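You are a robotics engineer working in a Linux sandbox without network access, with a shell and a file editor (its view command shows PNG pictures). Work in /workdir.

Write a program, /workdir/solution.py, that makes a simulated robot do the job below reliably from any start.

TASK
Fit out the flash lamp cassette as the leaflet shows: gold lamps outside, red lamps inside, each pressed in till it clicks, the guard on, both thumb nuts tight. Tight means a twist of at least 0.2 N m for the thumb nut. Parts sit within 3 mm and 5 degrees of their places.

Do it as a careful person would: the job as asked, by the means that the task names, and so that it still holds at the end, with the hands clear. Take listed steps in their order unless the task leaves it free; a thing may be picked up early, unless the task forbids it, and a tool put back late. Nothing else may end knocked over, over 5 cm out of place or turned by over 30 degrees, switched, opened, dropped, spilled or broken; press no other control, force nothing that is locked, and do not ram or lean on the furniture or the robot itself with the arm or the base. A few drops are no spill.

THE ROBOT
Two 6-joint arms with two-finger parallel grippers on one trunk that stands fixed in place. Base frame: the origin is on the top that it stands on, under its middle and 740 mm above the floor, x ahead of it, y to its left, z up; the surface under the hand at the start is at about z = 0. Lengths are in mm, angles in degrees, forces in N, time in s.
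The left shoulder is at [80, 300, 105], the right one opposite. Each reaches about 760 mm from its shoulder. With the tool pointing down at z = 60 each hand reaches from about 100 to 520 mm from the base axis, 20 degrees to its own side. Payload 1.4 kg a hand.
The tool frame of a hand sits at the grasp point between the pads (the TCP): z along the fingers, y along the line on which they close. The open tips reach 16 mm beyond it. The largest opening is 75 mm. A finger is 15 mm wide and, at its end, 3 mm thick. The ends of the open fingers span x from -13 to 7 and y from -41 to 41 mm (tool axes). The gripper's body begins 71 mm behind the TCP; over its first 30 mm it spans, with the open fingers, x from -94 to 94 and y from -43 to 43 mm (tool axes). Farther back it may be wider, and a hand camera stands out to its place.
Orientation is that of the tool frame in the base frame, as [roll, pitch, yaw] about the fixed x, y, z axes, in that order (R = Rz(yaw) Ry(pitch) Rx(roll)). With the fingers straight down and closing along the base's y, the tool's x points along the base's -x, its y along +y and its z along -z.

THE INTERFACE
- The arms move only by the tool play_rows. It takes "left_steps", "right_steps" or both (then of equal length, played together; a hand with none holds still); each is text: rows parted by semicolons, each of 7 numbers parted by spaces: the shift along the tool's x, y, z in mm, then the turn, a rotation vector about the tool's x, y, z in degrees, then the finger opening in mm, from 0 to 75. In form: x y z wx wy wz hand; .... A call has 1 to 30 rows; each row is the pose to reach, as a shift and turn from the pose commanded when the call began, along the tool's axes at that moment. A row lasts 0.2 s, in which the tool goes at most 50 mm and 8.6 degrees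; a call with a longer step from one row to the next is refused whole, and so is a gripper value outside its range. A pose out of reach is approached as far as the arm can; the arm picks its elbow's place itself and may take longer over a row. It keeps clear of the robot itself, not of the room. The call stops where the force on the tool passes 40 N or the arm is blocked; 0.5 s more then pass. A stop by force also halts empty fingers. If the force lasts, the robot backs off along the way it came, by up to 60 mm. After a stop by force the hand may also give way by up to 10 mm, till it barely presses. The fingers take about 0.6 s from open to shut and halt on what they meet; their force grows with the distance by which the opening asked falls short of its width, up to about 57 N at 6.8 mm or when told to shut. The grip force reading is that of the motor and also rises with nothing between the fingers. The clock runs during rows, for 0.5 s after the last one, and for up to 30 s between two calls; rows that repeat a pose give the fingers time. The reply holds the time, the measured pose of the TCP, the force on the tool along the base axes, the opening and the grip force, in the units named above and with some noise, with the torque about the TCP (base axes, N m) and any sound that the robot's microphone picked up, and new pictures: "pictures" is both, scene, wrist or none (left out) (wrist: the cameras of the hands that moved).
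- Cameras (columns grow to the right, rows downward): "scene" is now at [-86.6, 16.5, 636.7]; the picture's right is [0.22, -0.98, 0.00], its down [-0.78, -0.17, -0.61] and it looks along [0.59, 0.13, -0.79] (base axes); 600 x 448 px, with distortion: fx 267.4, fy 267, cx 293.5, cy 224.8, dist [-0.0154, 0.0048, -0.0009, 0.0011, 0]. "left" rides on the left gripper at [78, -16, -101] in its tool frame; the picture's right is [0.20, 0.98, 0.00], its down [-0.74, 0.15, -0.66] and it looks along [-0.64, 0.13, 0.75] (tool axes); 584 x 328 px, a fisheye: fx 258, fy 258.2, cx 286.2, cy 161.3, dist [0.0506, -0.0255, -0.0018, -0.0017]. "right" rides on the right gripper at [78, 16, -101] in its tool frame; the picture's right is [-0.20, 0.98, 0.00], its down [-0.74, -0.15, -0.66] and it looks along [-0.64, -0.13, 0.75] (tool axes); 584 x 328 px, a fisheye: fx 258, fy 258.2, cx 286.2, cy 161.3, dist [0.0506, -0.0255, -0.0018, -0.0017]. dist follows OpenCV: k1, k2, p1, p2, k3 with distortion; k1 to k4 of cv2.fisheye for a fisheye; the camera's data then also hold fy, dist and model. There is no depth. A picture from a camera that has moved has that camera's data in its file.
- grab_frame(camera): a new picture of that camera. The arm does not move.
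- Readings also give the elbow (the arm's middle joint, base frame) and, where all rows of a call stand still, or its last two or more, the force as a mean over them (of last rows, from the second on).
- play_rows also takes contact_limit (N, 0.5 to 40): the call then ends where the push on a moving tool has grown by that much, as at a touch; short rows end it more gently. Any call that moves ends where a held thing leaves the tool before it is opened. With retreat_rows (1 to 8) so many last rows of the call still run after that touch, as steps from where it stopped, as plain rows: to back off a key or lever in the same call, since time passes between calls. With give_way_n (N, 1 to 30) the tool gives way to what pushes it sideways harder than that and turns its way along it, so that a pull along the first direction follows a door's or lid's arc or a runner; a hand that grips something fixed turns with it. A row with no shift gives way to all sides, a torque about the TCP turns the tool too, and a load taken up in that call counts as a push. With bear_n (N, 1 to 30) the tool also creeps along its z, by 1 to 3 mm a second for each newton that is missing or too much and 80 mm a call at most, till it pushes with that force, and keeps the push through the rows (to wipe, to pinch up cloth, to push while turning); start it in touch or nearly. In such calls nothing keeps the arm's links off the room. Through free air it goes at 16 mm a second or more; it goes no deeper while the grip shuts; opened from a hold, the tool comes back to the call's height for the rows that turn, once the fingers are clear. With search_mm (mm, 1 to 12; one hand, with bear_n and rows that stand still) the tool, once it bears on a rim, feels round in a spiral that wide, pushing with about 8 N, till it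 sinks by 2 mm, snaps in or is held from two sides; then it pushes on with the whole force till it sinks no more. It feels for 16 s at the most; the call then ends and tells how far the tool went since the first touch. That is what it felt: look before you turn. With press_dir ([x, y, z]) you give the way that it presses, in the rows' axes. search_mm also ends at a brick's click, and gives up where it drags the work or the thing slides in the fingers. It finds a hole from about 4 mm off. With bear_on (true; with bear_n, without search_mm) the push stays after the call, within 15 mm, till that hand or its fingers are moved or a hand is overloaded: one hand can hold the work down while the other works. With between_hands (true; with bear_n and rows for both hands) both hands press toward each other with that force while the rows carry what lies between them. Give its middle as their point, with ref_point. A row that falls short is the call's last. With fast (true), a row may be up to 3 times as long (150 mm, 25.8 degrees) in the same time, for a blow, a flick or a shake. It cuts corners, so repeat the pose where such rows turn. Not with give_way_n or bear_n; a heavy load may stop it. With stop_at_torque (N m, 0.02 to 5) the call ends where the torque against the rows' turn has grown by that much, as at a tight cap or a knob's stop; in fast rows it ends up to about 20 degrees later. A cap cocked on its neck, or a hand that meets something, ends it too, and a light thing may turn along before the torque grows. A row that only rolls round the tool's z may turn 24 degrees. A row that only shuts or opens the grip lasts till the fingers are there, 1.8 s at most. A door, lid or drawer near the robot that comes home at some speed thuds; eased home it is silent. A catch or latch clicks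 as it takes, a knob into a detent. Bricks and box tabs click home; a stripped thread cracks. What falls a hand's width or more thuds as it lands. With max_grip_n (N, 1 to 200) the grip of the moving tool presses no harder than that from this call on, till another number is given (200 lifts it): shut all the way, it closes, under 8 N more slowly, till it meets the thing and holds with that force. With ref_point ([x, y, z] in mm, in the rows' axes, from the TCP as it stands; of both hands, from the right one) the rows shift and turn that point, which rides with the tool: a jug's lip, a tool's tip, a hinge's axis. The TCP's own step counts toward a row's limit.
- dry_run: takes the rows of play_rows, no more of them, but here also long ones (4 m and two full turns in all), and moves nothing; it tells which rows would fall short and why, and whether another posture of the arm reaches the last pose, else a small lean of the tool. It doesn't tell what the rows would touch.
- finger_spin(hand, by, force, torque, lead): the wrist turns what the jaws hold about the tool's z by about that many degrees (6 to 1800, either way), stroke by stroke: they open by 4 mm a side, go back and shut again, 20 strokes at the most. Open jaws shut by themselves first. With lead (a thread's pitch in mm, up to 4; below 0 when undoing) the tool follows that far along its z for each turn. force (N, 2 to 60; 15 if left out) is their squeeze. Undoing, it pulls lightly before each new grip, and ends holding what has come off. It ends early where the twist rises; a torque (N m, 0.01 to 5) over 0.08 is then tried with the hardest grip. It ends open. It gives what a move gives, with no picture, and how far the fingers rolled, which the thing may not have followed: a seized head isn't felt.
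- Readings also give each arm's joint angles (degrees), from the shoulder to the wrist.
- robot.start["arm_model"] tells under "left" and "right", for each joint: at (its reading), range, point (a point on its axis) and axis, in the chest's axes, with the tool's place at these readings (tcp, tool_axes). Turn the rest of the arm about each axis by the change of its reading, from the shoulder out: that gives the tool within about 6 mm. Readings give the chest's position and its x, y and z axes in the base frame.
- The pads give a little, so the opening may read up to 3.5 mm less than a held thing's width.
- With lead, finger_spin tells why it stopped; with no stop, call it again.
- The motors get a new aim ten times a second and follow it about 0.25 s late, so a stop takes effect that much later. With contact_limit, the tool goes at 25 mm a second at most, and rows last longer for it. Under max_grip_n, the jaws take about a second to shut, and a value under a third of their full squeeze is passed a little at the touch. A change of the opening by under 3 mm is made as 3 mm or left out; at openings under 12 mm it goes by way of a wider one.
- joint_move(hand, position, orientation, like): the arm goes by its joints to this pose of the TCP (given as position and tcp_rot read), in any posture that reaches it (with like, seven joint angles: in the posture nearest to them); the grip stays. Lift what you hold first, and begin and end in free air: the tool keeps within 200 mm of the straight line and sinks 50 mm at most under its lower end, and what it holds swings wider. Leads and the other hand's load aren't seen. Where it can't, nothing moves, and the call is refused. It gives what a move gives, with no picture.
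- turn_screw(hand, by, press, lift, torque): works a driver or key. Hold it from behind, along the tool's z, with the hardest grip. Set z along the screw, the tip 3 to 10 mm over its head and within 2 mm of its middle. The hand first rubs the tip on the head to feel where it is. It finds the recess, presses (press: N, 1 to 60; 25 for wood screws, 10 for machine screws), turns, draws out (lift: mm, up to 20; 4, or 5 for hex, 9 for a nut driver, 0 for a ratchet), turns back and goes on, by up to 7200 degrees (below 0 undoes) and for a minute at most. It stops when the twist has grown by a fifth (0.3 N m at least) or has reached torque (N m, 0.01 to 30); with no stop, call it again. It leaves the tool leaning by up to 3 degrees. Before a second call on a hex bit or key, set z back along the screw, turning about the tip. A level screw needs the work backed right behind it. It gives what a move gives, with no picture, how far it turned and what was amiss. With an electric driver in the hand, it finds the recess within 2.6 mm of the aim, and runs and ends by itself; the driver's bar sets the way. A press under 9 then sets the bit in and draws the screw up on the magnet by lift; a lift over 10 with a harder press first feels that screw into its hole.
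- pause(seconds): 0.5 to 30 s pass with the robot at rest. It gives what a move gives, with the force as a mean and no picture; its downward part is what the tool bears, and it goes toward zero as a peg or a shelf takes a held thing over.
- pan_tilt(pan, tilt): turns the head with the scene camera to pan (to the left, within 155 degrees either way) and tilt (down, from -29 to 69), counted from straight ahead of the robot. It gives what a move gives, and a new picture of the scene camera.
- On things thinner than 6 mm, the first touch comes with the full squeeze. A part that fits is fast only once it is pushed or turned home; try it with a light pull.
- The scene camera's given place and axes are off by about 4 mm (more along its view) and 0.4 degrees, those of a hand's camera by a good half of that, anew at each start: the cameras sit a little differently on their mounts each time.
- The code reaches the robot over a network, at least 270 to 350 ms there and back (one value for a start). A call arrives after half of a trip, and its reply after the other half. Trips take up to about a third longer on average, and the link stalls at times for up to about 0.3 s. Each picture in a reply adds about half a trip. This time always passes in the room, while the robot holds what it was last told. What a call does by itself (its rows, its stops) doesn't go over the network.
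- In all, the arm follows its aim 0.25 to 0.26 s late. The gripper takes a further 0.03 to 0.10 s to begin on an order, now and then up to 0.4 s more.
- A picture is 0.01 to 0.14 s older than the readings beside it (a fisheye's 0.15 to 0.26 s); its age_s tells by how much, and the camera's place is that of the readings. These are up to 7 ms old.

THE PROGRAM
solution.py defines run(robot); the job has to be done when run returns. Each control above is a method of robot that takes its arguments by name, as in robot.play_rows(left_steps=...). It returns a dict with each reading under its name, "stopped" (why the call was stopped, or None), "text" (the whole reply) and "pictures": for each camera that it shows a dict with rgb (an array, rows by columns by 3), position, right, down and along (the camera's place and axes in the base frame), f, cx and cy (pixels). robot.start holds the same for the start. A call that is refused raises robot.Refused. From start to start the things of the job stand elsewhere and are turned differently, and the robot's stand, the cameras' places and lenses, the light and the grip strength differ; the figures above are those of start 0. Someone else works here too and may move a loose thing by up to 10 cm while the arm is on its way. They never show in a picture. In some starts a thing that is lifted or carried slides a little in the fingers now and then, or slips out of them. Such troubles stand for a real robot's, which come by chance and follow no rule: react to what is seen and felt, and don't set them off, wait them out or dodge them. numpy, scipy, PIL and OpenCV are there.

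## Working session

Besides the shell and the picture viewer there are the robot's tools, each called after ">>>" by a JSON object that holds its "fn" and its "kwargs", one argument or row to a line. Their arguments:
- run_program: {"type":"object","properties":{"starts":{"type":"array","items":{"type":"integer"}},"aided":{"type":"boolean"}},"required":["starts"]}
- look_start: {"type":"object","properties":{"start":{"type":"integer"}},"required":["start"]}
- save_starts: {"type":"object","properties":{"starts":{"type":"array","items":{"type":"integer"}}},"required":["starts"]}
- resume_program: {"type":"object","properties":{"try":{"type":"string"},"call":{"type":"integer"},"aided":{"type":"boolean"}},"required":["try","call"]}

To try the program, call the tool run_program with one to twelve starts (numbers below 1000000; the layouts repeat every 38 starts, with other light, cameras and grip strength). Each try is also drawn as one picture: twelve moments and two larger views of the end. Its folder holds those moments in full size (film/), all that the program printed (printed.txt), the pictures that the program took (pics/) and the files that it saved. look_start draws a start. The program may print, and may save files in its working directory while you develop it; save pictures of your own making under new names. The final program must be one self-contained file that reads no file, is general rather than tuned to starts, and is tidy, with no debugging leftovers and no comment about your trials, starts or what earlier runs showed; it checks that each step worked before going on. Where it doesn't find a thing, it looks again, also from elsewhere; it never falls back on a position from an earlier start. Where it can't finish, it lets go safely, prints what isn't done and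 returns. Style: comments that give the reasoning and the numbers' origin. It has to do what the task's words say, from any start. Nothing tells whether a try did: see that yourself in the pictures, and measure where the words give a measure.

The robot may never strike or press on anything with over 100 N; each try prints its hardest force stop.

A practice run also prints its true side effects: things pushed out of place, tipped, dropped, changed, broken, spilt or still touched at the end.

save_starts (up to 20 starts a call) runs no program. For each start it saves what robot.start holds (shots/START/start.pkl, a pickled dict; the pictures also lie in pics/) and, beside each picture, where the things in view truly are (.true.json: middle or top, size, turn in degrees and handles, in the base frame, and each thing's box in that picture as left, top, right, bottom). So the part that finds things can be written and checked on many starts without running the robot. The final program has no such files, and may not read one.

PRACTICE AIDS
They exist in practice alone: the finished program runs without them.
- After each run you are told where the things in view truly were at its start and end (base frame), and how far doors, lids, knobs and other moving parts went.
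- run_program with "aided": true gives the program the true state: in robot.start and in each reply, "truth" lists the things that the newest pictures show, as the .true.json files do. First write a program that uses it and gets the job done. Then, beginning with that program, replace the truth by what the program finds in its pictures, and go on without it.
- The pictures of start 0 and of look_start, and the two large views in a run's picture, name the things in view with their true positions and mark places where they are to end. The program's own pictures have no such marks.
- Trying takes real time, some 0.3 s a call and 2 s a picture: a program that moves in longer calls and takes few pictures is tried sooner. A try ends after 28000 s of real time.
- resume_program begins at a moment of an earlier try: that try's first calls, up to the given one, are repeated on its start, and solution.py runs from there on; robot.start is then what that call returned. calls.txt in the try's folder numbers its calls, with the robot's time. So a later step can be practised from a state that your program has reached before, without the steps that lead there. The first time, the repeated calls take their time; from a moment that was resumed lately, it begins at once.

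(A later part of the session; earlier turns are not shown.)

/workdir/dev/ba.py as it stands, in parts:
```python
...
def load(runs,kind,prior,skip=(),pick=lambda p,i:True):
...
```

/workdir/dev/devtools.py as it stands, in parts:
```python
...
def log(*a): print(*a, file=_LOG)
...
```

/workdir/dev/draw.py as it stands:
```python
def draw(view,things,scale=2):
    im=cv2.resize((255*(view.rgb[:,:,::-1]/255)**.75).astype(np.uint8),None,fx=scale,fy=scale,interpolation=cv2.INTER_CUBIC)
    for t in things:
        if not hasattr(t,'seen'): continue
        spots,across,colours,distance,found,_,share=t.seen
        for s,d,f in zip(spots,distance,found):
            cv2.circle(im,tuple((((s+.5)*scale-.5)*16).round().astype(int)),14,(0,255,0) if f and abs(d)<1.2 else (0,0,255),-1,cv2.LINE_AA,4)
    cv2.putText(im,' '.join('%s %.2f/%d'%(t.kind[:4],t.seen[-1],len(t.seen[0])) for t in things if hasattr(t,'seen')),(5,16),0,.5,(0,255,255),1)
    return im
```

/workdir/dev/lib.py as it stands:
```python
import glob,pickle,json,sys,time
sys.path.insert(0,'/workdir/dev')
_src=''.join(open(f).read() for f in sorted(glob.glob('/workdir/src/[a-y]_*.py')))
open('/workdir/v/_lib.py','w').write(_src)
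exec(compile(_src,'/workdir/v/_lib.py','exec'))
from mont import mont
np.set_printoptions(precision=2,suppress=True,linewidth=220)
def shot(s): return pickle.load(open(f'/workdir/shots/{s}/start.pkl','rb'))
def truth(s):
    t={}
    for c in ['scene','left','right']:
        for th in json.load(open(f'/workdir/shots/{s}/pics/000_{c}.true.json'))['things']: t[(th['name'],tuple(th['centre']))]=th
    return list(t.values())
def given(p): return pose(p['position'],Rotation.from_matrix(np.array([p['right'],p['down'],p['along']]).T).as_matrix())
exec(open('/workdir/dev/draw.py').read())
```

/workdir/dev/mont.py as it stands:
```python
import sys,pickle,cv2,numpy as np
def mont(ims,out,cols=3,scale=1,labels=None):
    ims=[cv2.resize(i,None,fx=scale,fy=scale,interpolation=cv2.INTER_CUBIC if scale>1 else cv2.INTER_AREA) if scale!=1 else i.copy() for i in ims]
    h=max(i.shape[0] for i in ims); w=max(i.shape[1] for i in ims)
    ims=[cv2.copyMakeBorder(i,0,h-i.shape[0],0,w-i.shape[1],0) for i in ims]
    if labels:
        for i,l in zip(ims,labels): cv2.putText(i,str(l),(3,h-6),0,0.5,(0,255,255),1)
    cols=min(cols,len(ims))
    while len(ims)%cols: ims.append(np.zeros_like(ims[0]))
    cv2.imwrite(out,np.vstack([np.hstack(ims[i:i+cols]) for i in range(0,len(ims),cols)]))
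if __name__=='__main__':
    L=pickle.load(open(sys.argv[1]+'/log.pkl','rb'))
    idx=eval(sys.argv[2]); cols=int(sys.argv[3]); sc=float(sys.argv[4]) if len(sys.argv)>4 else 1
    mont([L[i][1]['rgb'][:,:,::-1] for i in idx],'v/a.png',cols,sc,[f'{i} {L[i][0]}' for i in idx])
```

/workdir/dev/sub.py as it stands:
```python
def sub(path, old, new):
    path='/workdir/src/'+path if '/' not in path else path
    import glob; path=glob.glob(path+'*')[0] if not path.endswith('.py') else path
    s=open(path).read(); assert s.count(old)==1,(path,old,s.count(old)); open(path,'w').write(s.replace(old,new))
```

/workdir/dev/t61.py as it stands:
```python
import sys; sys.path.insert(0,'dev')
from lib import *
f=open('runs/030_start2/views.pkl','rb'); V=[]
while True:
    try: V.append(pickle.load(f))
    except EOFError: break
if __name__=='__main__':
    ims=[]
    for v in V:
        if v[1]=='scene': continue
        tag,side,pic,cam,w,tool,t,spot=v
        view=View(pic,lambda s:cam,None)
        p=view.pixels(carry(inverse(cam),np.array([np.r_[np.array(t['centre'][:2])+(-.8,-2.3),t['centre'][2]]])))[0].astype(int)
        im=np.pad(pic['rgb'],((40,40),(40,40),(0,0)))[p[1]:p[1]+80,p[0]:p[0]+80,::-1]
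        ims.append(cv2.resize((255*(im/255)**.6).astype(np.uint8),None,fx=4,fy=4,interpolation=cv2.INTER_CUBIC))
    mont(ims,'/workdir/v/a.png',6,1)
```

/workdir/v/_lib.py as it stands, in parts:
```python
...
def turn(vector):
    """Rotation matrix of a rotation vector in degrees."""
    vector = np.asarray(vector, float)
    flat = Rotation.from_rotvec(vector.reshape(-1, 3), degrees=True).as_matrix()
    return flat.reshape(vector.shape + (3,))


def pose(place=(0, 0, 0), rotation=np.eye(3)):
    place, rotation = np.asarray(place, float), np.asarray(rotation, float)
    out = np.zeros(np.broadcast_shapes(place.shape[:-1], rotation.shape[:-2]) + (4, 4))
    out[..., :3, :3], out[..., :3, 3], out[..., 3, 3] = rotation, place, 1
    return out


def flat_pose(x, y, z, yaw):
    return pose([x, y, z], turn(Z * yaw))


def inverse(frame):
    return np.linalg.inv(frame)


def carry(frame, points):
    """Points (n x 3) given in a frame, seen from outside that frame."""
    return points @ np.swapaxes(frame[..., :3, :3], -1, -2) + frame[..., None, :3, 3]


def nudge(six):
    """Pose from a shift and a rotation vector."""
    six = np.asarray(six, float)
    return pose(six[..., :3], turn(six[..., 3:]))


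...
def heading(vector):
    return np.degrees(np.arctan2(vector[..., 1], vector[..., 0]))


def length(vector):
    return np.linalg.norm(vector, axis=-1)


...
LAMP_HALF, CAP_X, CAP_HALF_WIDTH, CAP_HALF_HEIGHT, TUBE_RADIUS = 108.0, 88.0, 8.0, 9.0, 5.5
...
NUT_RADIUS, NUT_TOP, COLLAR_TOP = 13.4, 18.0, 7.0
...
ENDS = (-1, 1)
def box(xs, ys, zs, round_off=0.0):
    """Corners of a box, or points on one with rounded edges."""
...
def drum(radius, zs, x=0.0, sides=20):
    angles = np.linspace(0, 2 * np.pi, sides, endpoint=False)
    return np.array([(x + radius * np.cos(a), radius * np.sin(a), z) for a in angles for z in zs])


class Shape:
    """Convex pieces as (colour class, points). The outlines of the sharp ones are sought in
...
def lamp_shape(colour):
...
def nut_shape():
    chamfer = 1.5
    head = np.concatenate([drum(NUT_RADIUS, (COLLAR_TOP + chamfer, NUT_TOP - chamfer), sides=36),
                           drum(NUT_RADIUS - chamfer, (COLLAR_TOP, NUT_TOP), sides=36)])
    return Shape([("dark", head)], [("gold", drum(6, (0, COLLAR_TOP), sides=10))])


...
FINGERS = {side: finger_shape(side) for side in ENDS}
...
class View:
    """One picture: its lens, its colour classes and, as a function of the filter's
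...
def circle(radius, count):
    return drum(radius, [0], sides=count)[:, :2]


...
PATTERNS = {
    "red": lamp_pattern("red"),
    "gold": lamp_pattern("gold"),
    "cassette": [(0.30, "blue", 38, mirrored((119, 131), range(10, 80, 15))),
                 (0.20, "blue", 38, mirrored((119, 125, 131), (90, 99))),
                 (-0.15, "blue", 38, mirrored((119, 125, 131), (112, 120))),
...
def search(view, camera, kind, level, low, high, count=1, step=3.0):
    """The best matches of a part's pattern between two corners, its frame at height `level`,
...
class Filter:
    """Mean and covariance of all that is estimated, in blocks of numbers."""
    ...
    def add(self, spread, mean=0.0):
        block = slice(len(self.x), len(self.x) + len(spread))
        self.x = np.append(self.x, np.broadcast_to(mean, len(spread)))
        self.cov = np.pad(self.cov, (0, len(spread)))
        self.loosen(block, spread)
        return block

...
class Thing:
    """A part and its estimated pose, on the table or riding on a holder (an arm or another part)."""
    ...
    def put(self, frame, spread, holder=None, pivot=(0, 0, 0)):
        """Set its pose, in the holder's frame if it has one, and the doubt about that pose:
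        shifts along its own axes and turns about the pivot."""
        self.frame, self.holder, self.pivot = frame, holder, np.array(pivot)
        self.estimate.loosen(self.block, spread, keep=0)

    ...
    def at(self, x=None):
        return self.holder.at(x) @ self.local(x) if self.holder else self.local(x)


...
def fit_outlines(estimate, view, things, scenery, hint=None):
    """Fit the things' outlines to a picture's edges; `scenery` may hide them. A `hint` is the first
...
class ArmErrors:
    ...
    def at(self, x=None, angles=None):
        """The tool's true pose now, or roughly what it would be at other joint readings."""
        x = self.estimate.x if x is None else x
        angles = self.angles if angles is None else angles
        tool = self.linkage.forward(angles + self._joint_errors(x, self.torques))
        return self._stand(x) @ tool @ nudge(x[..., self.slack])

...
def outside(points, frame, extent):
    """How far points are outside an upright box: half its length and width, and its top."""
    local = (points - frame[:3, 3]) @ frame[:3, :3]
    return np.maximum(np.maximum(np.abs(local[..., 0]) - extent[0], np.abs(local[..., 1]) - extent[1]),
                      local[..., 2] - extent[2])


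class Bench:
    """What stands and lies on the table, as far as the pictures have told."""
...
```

View /workdir/v/a.png

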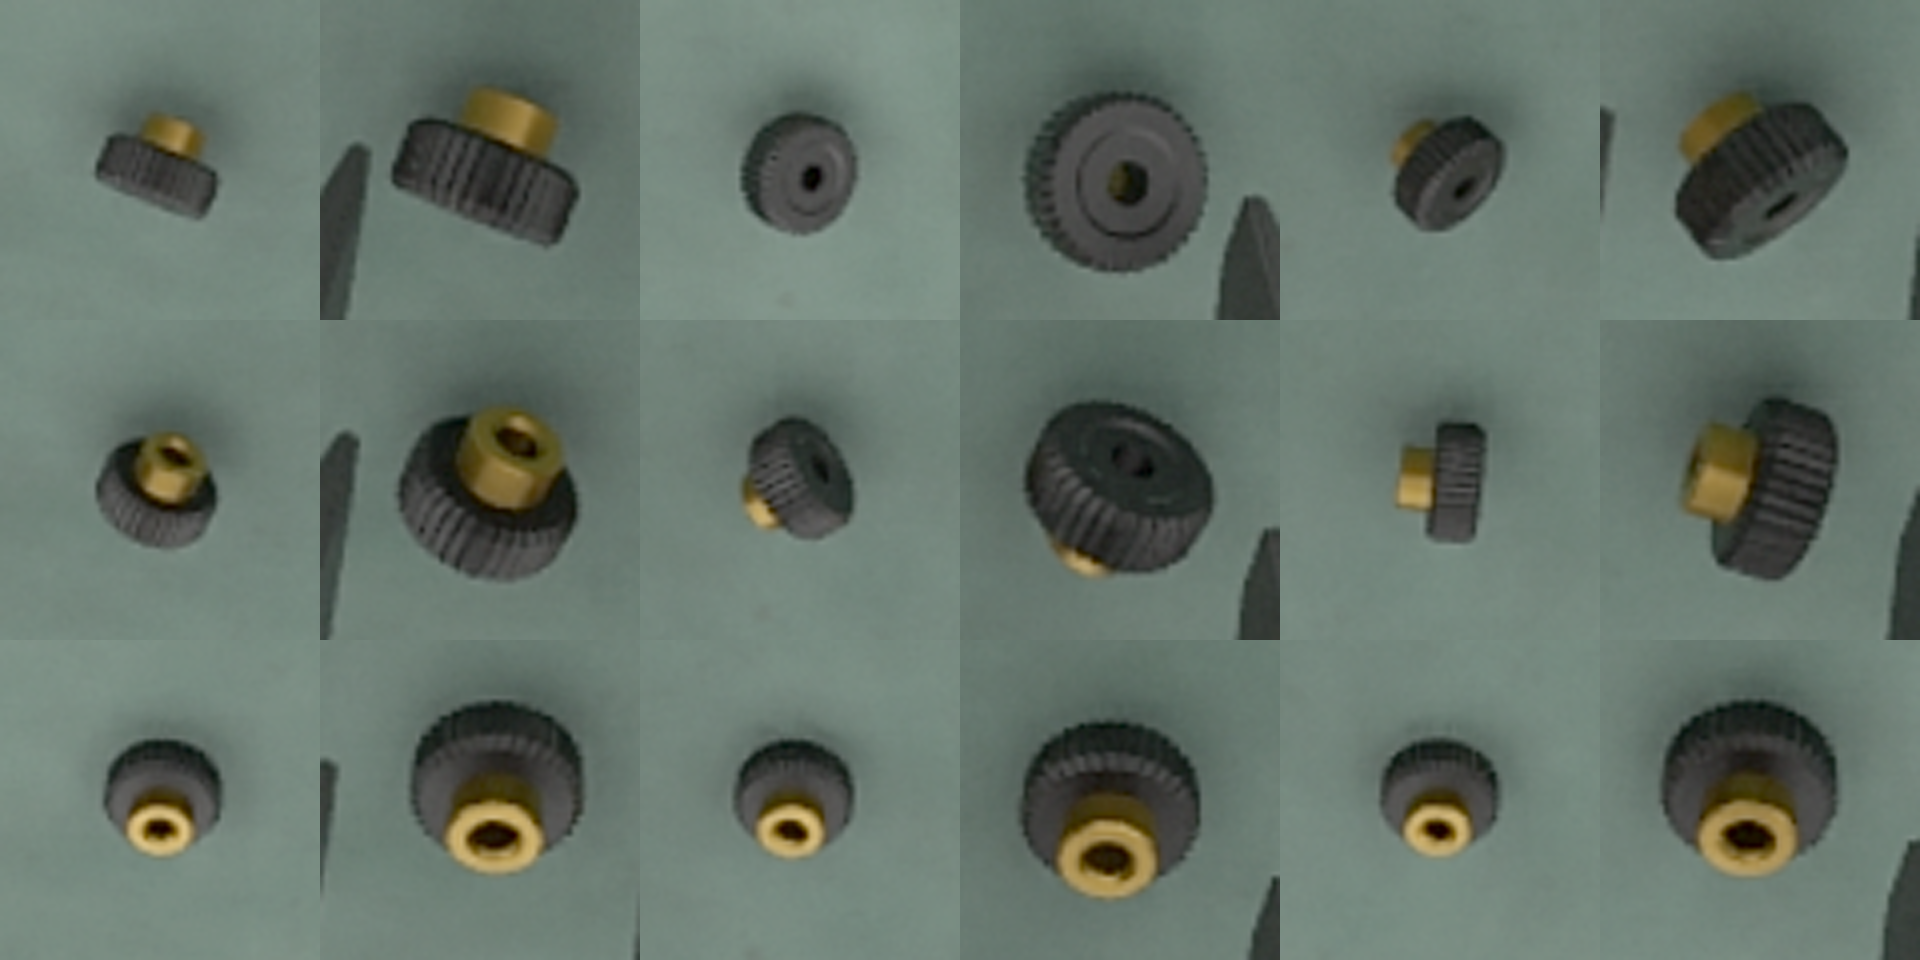

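```bash
cd /workdir && cat dev/sub.py; cat > dev/e1.py <<'E'
import sys; sys.path.insert(0,'dev')
from sub import sub
sub('b_','''def lamp_shape(colour):
    tube = drum(TUBE_RADIUS, (-CAP_X, CAP_X), sides=16)[:, ::-1]
    # Of a ceramic cap only the lit top stands out, up to the middle of its rounded edges.
    top = np.concatenate([box((CAP_X, LAMP_HALF), (-7.2, 7.2), [CAP_HALF_HEIGHT]),
                          box((CAP_X + 2, LAMP_HALF - 2), (-7.8, 7.8), [CAP_HALF_HEIGHT - 0.9])])
    caps = [box((CAP_X * end, LAMP_HALF * end), (-CAP_HALF_WIDTH, CAP_HALF_WIDTH),
                (-CAP_HALF_HEIGHT, CAP_HALF_HEIGHT - 1)) for end in ENDS]
    return Shape([(colour, tube)] + [("cream", top * (end, 1, 1)) for end in ENDS], [("pale", cap) for cap in caps])
''','''def lamp_shape(colour, rolled=False):
    """A lamp that has rolled onto its side lies a little lower, and its caps' contacts face up."""
    wide, high = (CAP_HALF_HEIGHT, CAP_HALF_WIDTH) if rolled else (CAP_HALF_WIDTH, CAP_HALF_HEIGHT)
    tube = drum(TUBE_RADIUS, (-CAP_X, CAP_X), sides=16)[:, ::-1]
    # Of a ceramic cap only the lit top stands out, up to the middle of its rounded edges.
    top = np.concatenate([box((CAP_X, LAMP_HALF), (0.8 - wide, wide - 0.8), [high]),
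                          box((CAP_X + 2, LAMP_HALF - 2), (0.2 - wide, wide - 0.2), [high - 0.9])])
    contact = box((92, 104), (-4, 4), (high, high + 0.1))
    cap = box((CAP_X, LAMP_HALF), (-wide, wide), (-high, high - 1))
    sunk = (high - CAP_HALF_HEIGHT) * Z

    def both(colour, points):
        return [(colour, points * (end, 1, 1) + sunk) for end in ENDS]
    return Shape([(colour, tube + sunk)] + both("cream", top) + both("contact", contact) * rolled, both("pale", cap))
''')
sub('b_','''def nut_shape():
    chamfer = 1.5
''','''def nut_shape(toppled=None):
    """A nut upright, or in a `toppled` pose, which its collar and its bore then give away."""
    chamfer = 1.5
''')
sub('b_','''    return Shape([("dark", head)], [("gold", drum(6, (0, COLLAR_TOP), sides=10))])
''','''    collar, bore = drum(6, (0, COLLAR_TOP), sides=12), drum(3, (NUT_TOP, NUT_TOP + 0.1), sides=12)
    if toppled is None:
        return Shape([("dark", head)], [("gold", collar)])
    return Shape([("dark", carry(toppled, head)), ("gold", carry(toppled, collar)), ("bore", carry(toppled, bore))])
''')
sub('c_','''        return out

    def edges''','''        # Edges need only a step in a class: a contact is greyer than its cap, a bore darker than its nut.
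        out["contact"], out["bore"] = -out["cream"], -2 * np.log(level + 0.01)
        return out

    def edges''')
E
python3 dev/e1.py
cat > dev/t62.py <<'E'
import sys; sys.path.insert(0,'dev')
from lib import *
from t61 import V
R=[('up',nut_shape())]+[('%d/%d'%(tilt,yaw),nut_shape(flat_pose(0,0,h,yaw)@pose(rotation=turn(Y*tilt))@pose(-12.5*Z))) for tilt,h,yaws in ((45,13,range(0,360,30)),(90,13.4,range(0,360,30)),(180,5.5,[0])) for yaw in yaws]
for v in V:
    if v[1]=='scene':
        p=v[2]; cam=given(p); view=View(p,lambda s:cam,None)
        print(v[0],'scene',[(round(s,2),f[:2,3].tolist()) for s,f in search(view,cam,'nut',0,(130,80),(200,150),1)]); continue
    tag,side,pic,cam,w,tool,t,spot=v
    est=Filter(); b=est.add([.6,.6,.6,.2,.2,.2]); nut=Thing(est,'nut'); nut.put(flat_pose(*t['centre'][:2],0,0),[60,60,0,0,0,25])
    camera=lambda x:cam@nudge(x[...,b])
    view=View(pic,camera,est.x,[(FINGERS[e],inverse(cam)@tool@pose(Y*e*w/2)) for e in ENDS])
    s,f=search(view,cam,'nut',0,np.array(t['centre'][:2])-120,np.array(t['centre'][:2])+120)[0]
    out=[]; t0=time.time()
    for name,nut.shape in R:
        fit=fit_outlines(est,view,[nut],[],inverse(cam)@f); n=len(nut.seen[0]); sh=fit.shares[nut]
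        out.append((n*(2*sh-1),name,sh,heading(nut.at(fit.x)[:3,0])))
    print(tag,'score %.2f'%s,f[:2,3]-t['centre'][:2],'up %.0f %.2f |'%(out[0][0],out[0][2]),' '.join('%s%+.0f: %.0f %.2f,'%(o[1],o[3],o[0],o[2]) for o in sorted(out)[::-1][:4]),'%.1fs'%(time.time()-t0))
E
python3 dev/t62.py
```

```text
def sub(path, old, new):
    path='/workdir/src/'+path if '/' not in path else path
    import glob; path=glob.glob(path+'*')[0] if not path.endswith('.py') else path
    s=open(path).read(); assert s.count(old)==1,(path,old,s.count(old)); open(path,'w').write(s.replace(old,new))
lean score 0.80 [0. 0.] up -10 0.34 | 45/30-46: 34 0.97, 45/0-18: 30 0.92, 45/270+72: 29 0.89, 45/60-76: 28 0.89, 0.3s
lean score 0.82 [0. 0.] up -14 0.35 | 45/60-78: 42 0.89, 45/330+12: 42 0.89, 45/30-47: 41 0.89, 45/300+42: 40 0.88, 0.3s
lean score 1.00 [0. 0.] up 19 0.81 | 45/60-75: 38 1.00, 45/330+13: 38 1.00, 45/300+41: 38 1.00, 45/30-48: 38 1.00, 0.3s
lean score 0.97 [ 0. -3.] up 18 0.70 | 45/300+43: 56 0.98, 45/30-44: 54 0.97, 45/60-68: 53 0.95, 45/330+7: 52 0.95, 0.3s
lean score 1.00 [ 0. -3.] up -6 0.40 | 45/270+68: 38 1.00, 45/60-77: 37 0.97, 45/330+10: 37 1.00, 45/300+40: 37 0.97, 0.3s
lean score 0.97 [0. 0.] up -9 0.40 | 45/60-79: 52 0.98, 45/30-49: 51 0.96, 45/330+11: 49 0.95, 45/300+41: 49 0.95, 0.3s
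lean scene [(0.97, [169.0, 116.0])]
rim score 0.71 [6. 0.] up 11 0.68 | 90/60-69: 33 0.90, 90/90-98: 31 0.88, 90/330+20: 30 0.86, 90/300+48: 29 0.85, 0.3s
rim score 0.73 [0. 3.] up 13 0.64 | 90/60-70: 21 0.67, 45/150+18: 19 0.67, 45/120+34: 19 0.67, 90/330+18: 19 0.66, 0.3s
rim score 1.00 [ 0. -3.] up 6 0.59 | 90/30-41: 40 1.00, 90/0-12: 39 1.00, 90/60-72: 38 0.97, 90/330+16: 33 0.92, 0.3s
rim score 1.00 [-3. -3.] up 11 0.62 | 90/60-70: 48 0.91, 90/0-11: 45 0.88, 90/30-41: 41 0.86, 90/330+19: 40 0.84, 0.3s
rim score 0.63 [ 0. -6.] up -19 0.19 | 90/60-70: 31 0.97, 90/330+20: 30 0.97, 90/300+49: 30 0.97, 90/0-10: 30 0.97, 0.3s
rim score 0.63 [ 0. -3.] up -24 0.24 | 90/0-10: 34 0.85, 90/30-40: 33 0.84, 90/270+80: 31 0.82, 90/300+50: 30 0.81, 0.3s
rim scene [(0.64, [175.0, 116.0])]
head score 0.76 [-12.  -3.] up 21 0.84 | 180/0+32: 24 0.79, up-17: 21 0.84, 45/240-36: 21 0.77, 45/210-1: 19 0.74, 0.3s
head score 0.75 [-12.   0.] up 25 0.77 | 180/0+23: 28 0.73, up-5: 25 0.77, 45/300-57: 6 0.55, 90/240-50: 5 0.55, 0.3s
head score 0.75 [6. 6.] up 18 0.78 | 180/0+45: 31 0.86, up-8: 18 0.78, 45/120-39: 16 0.70, 90/90-54: 15 0.70, 0.3s
head score 0.74 [6. 0.] up 8 0.58 | 180/0-27: 22 0.67, up+11: 8 0.58, 90/0+9: 5 0.54, 45/120-57: 4 0.53, 0.3s
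head score 0.75 [0. 6.] up 16 0.75 | 180/0+3: 30 0.86, 45/60-10: 18 0.72, 45/30+31: 18 0.72, up+4: 16 0.75, 0.3s
head score 0.75 [-3.  3.] up 4 0.54 | 180/0+11: 20 0.66, up+3: 4 0.54, 45/210-54: 3 0.53, 90/30+67: 2 0.52, 0.3s
head scene [(0.65, [169.0, 110.0])]
```

```bash
cd /workdir && cat > dev/t63.py <<'E'
import sys; sys.path.insert(0,'dev')
from lib import *
from t61 import V
def shape(T,r,ct,ch,br):
    head = np.concatenate([drum(NUT_RADIUS, (ct + ch, NUT_TOP - ch), sides=36), drum(NUT_RADIUS - ch, (ct, NUT_TOP), sides=36)])
    return Shape([("dark", carry(T, head)), ("gold", carry(T, drum(r,(0,ct),sides=16))), ("bore", carry(T, drum(br, (NUT_TOP, NUT_TOP + 0.1), sides=12)))])
P=[]
for v in V:
    if v[1]=='scene': continue
    tag,side,pic,cam,w,tool,t,spot=v
    est=Filter(); b=est.add([.6,.6,.6,.2,.2,.2]); nut=Thing(est,'nut'); nut.put(flat_pose(*t['centre'][:2],0,0),[60,60,0,0,0,25])
    camera=lambda x,cam=cam,b=b:cam@nudge(x[...,b])
    view=View(pic,camera,est.x,[(FINGERS[e],inverse(cam)@tool@pose(Y*e*w/2)) for e in ENDS])
    P.append((tag,est,nut,view,cam,t))
def ev(*par,draw=False):
    out=[];ims=[]
    for tag,est,nut,view,cam,t in P:
        tilt,h={'lean':(45,13),'rim':(90,13.4),'head':(180,5.5)}[tag]
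        nut.shape=shape(flat_pose(0,0,h,-12)@pose(rotation=turn(Y*tilt))@pose(-12.5*Z),*par)
        fit=fit_outlines(est,view,[nut],[],inverse(cam)@nut.at()); out.append(fit.shares[nut])
        if draw:
            im=cv2.resize((255*(view.rgb[...,::-1]/255)**.6).astype(np.uint8),None,fx=4,fy=4,interpolation=cv2.INTER_CUBIC)
            sp,_,_,d,f,_,_=nut.seen
            for s,dd,ff in zip(sp,d,f): cv2.circle(im,tuple(((s+.5)*4-.5).round().astype(int)),2,(0,255,0) if ff and abs(dd)<1.2 else (0,0,255),-1)
            p=(sp.mean(0)*4).astype(int); ims.append(np.pad(im,((160,160),(160,160),(0,0)))[p[1]:p[1]+320,p[0]:p[0]+320])
    if draw: mont(ims,'/workdir/v/a.png',6,1)
    return np.reshape(out,(3,6)).mean(1)
for r in (6,6.5,7):
  for ct in (7,8):
    for ch in (1,1.5): print(r,ct,ch,ev(r,ct,ch,3))
ev(7,7,1.5,3,draw=True)
E
python3 dev/t63.py
```

```text
6 7 1 [0.95 0.88 0.8 ]
6 7 1.5 [0.95 0.88 0.79]
6 8 1 [0.95 0.89 0.86]
6 8 1.5 [0.94 0.87 0.88]
6.5 7 1 [0.98 0.95 0.94]
6.5 7 1.5 [0.98 0.97 0.95]
6.5 8 1 [0.98 0.95 0.96]
6.5 8 1.5 [0.99 0.91 0.97]
7 7 1 [0.99 0.98 0.96]
7 7 1.5 [0.99 0.97 0.96]
7 8 1 [0.99 0.97 0.98]
7 8 1.5 [0.98 0.93 0.97]
```

View /workdir/v/a.png

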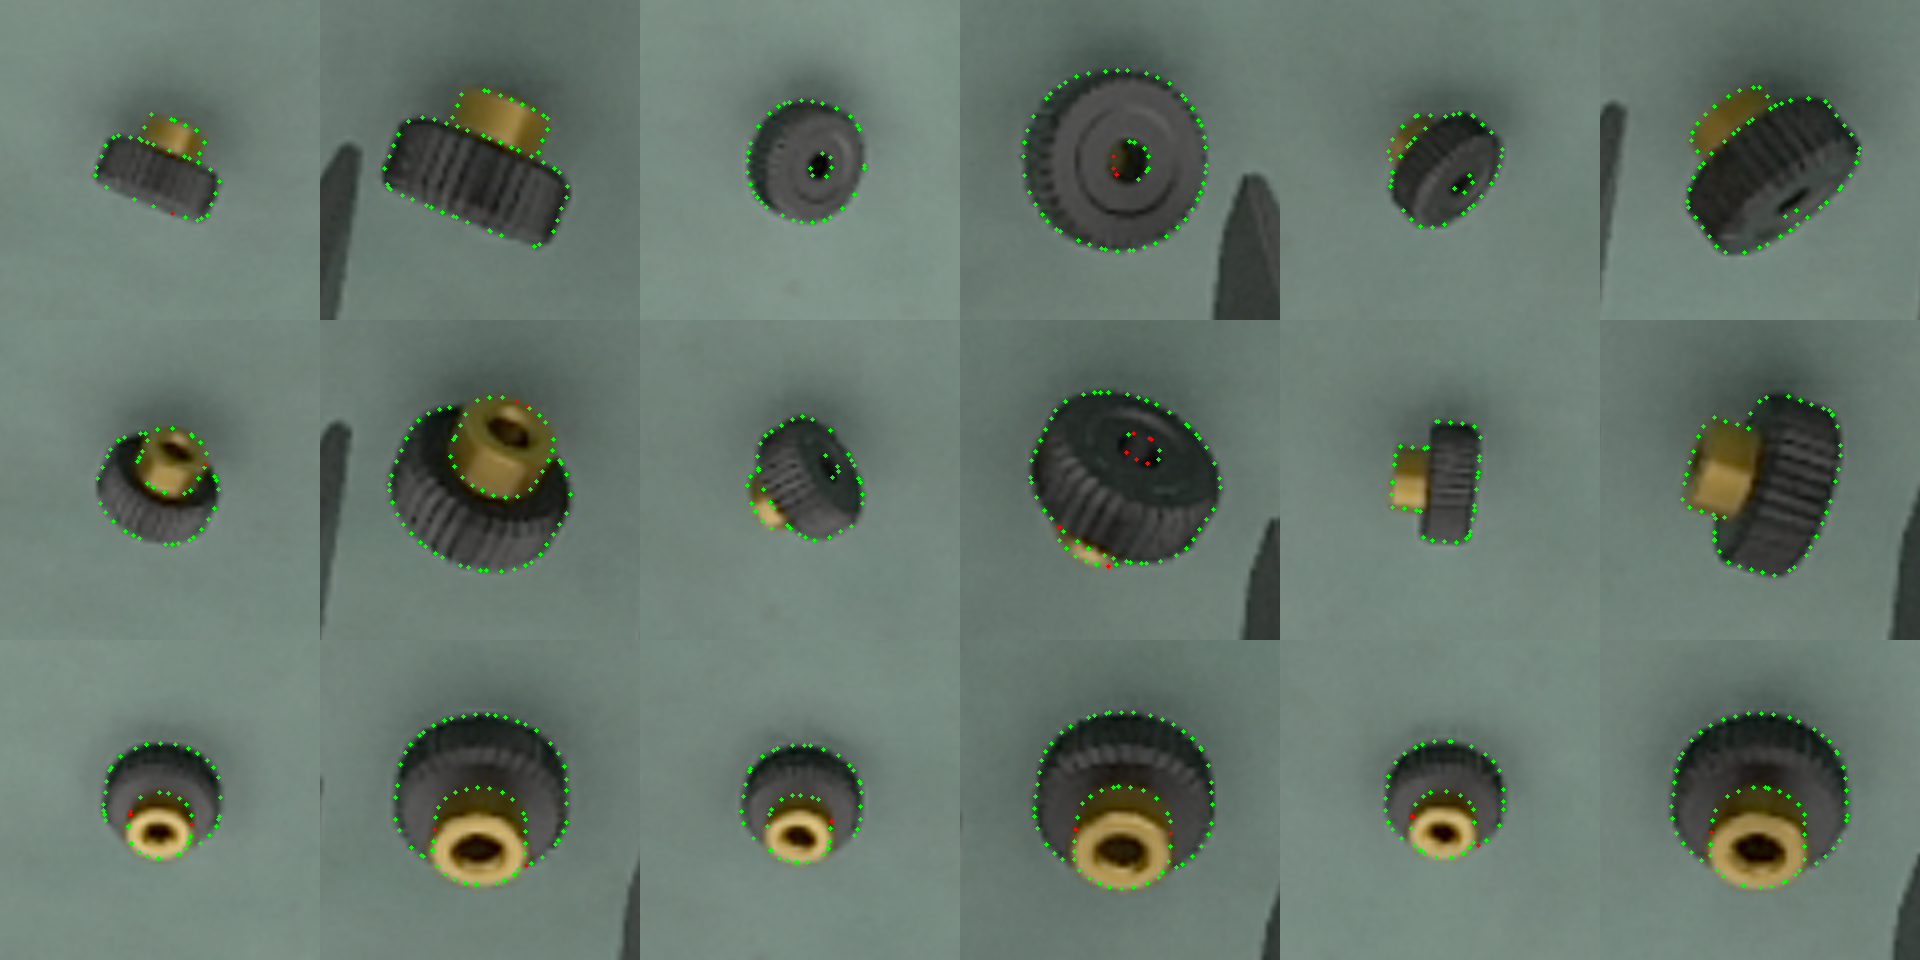

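```bash
cd /workdir && python3 - <<'E'
import sys; sys.path.insert(0,'dev')
from sub import sub
sub('b_','drum(6, (0, COLLAR_TOP), sides=12)','drum(7, (0, COLLAR_TOP), sides=16)')
E
cat > dev/t64.py <<'E'
import sys; sys.path.insert(0,'dev')
from lib import *
from t61 import V
def prep(view):
    c=view.classes; c['nut']=np.maximum(c['dark'],c['gold']); return view
S=[]
import glob
for f in sorted(glob.glob('runs/02[2369]*/rec.pkl')):
    f_=open(f,'rb'); st=int(f.split('start')[1].split('/')[0])
    while True:
        try: r=pickle.load(f_)
        except EOFError: break
        if r[0]=='pan_tilt':
            p=r[1]['pictures']['scene']; cam=given(p); T=r[1].get('truth'); 
            S.append((st,prep(View(p,lambda s:cam,None)),cam,T)); break
def things(T):
    T = T['things'] if isinstance(T, dict) and 'things' in T else T
    if isinstance(T, dict): T = [t for v in T.values() for t in (v['things'] if isinstance(v, dict) else v)]
    return T
for name,pat in (('old',PATTERNS['nut']),('nut10',[(0.5,"nut",14,np.concatenate([circle(5,4),circle(10,8)])),(0.5,"table",14,circle(24,16))]),
   ('nut9',[(0.5,"nut",12,np.concatenate([circle(4,4),circle(9,8)])),(0.5,"table",12,circle(24,16))])):
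    PATTERNS['nut']=pat; o=[]
    for v in V:
        if v[1]=='scene':
            p=v[2]; cam=given(p); o.append('S%.2f'%search(prep(View(p,lambda s:cam,None)),cam,'nut',0,(130,80),(200,150),1)[0][0]); continue
        tag,side,pic,cam,w,tool,t,spot=v
        view=prep(View(pic,lambda s:cam,None,[(FINGERS[e],inverse(cam)@tool@pose(Y*e*w/2)) for e in ENDS]))
        o.append('%.2f'%search(view,cam,'nut',0,np.array(t['centre'][:2])-120,np.array(t['centre'][:2])+120)[0][0])
    print(name,*o); tr=[];fa=[]
    for st,view,cam,T in S:
        N=[np.array(t['centre'][:2]) for t in things(T) if t['name']=='thumb nut']; C=[t for t in things(T) if t['name']=='lamp cassette'][0]
        fs=[]
        for s,f in search(view,cam,'nut',0,Bench.LOW,Bench.HIGH,6):
            if outside(f[:3,3],flat_pose(*C['centre'][:2],0,C['yaw']),(135,104,60))<0: continue
            (tr if N and min(length(n-f[:2,3]) for n in N)<25 else fs).append(s)
        fa.append(max(fs or [0]))
    print('  true',np.sort(tr)[:10],'false',np.sort(fa)[::-1])
E
python3 dev/t64.py
```

```text
old 0.80 0.82 1.00 0.97 1.00 0.97 S0.97 0.71 0.73 1.00 1.00 0.63 0.63 S0.64 0.76 0.75 0.75 0.74 0.75 0.75 S0.65
  true [0.63 0.64 0.65 0.84 0.84 0.85 0.94 0.95 0.95 0.95] false [0.82 0.82 0.81 0.81 0.81 0.81 0.81 0.81 0.81 0.8  0.8  0.8  0.8  0.8  0.8  0.8  0.79 0.79 0.79 0.78 0.78 0.76 0.76 0.75 0.75 0.73 0.73 0.67 0.67 0.67 0.62 0.61]
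nut10 1.00 0.95 1.00 0.97 1.00 0.97 S0.97 1.00 0.98 1.00 1.00 0.93 0.96 S0.96 1.00 1.00 1.00 1.00 1.00 1.00 S0.92
  true [0.63 0.64 0.65 0.84 0.84 0.85 0.94 0.95 0.95 0.95] false [0.82 0.82 0.81 0.81 0.81 0.81 0.81 0.81 0.81 0.8  0.8  0.8  0.8  0.8  0.8  0.8  0.79 0.79 0.79 0.78 0.78 0.76 0.76 0.75 0.75 0.73 0.73 0.67 0.67 0.67 0.62 0.61]
nut9 1.00 0.97 1.00 0.98 1.00 0.97 S0.98 1.00 0.98 1.00 1.00 0.93 0.97 S0.96 0.99 1.00 1.00 1.00 1.00 1.00 S0.91
  true [0.64 0.64 0.65 0.87 0.87 0.87 0.92 0.93 0.93 0.94] false [0.82 0.81 0.81 0.81 0.81 0.81 0.81 0.8  0.8  0.8  0.8  0.8  0.79 0.79 0.79 0.79 0.79 0.78 0.78 0.78 0.77 0.77 0.77 0.76 0.76 0.74 0.72 0.7  0.69 0.66 0.62 0.61]
```

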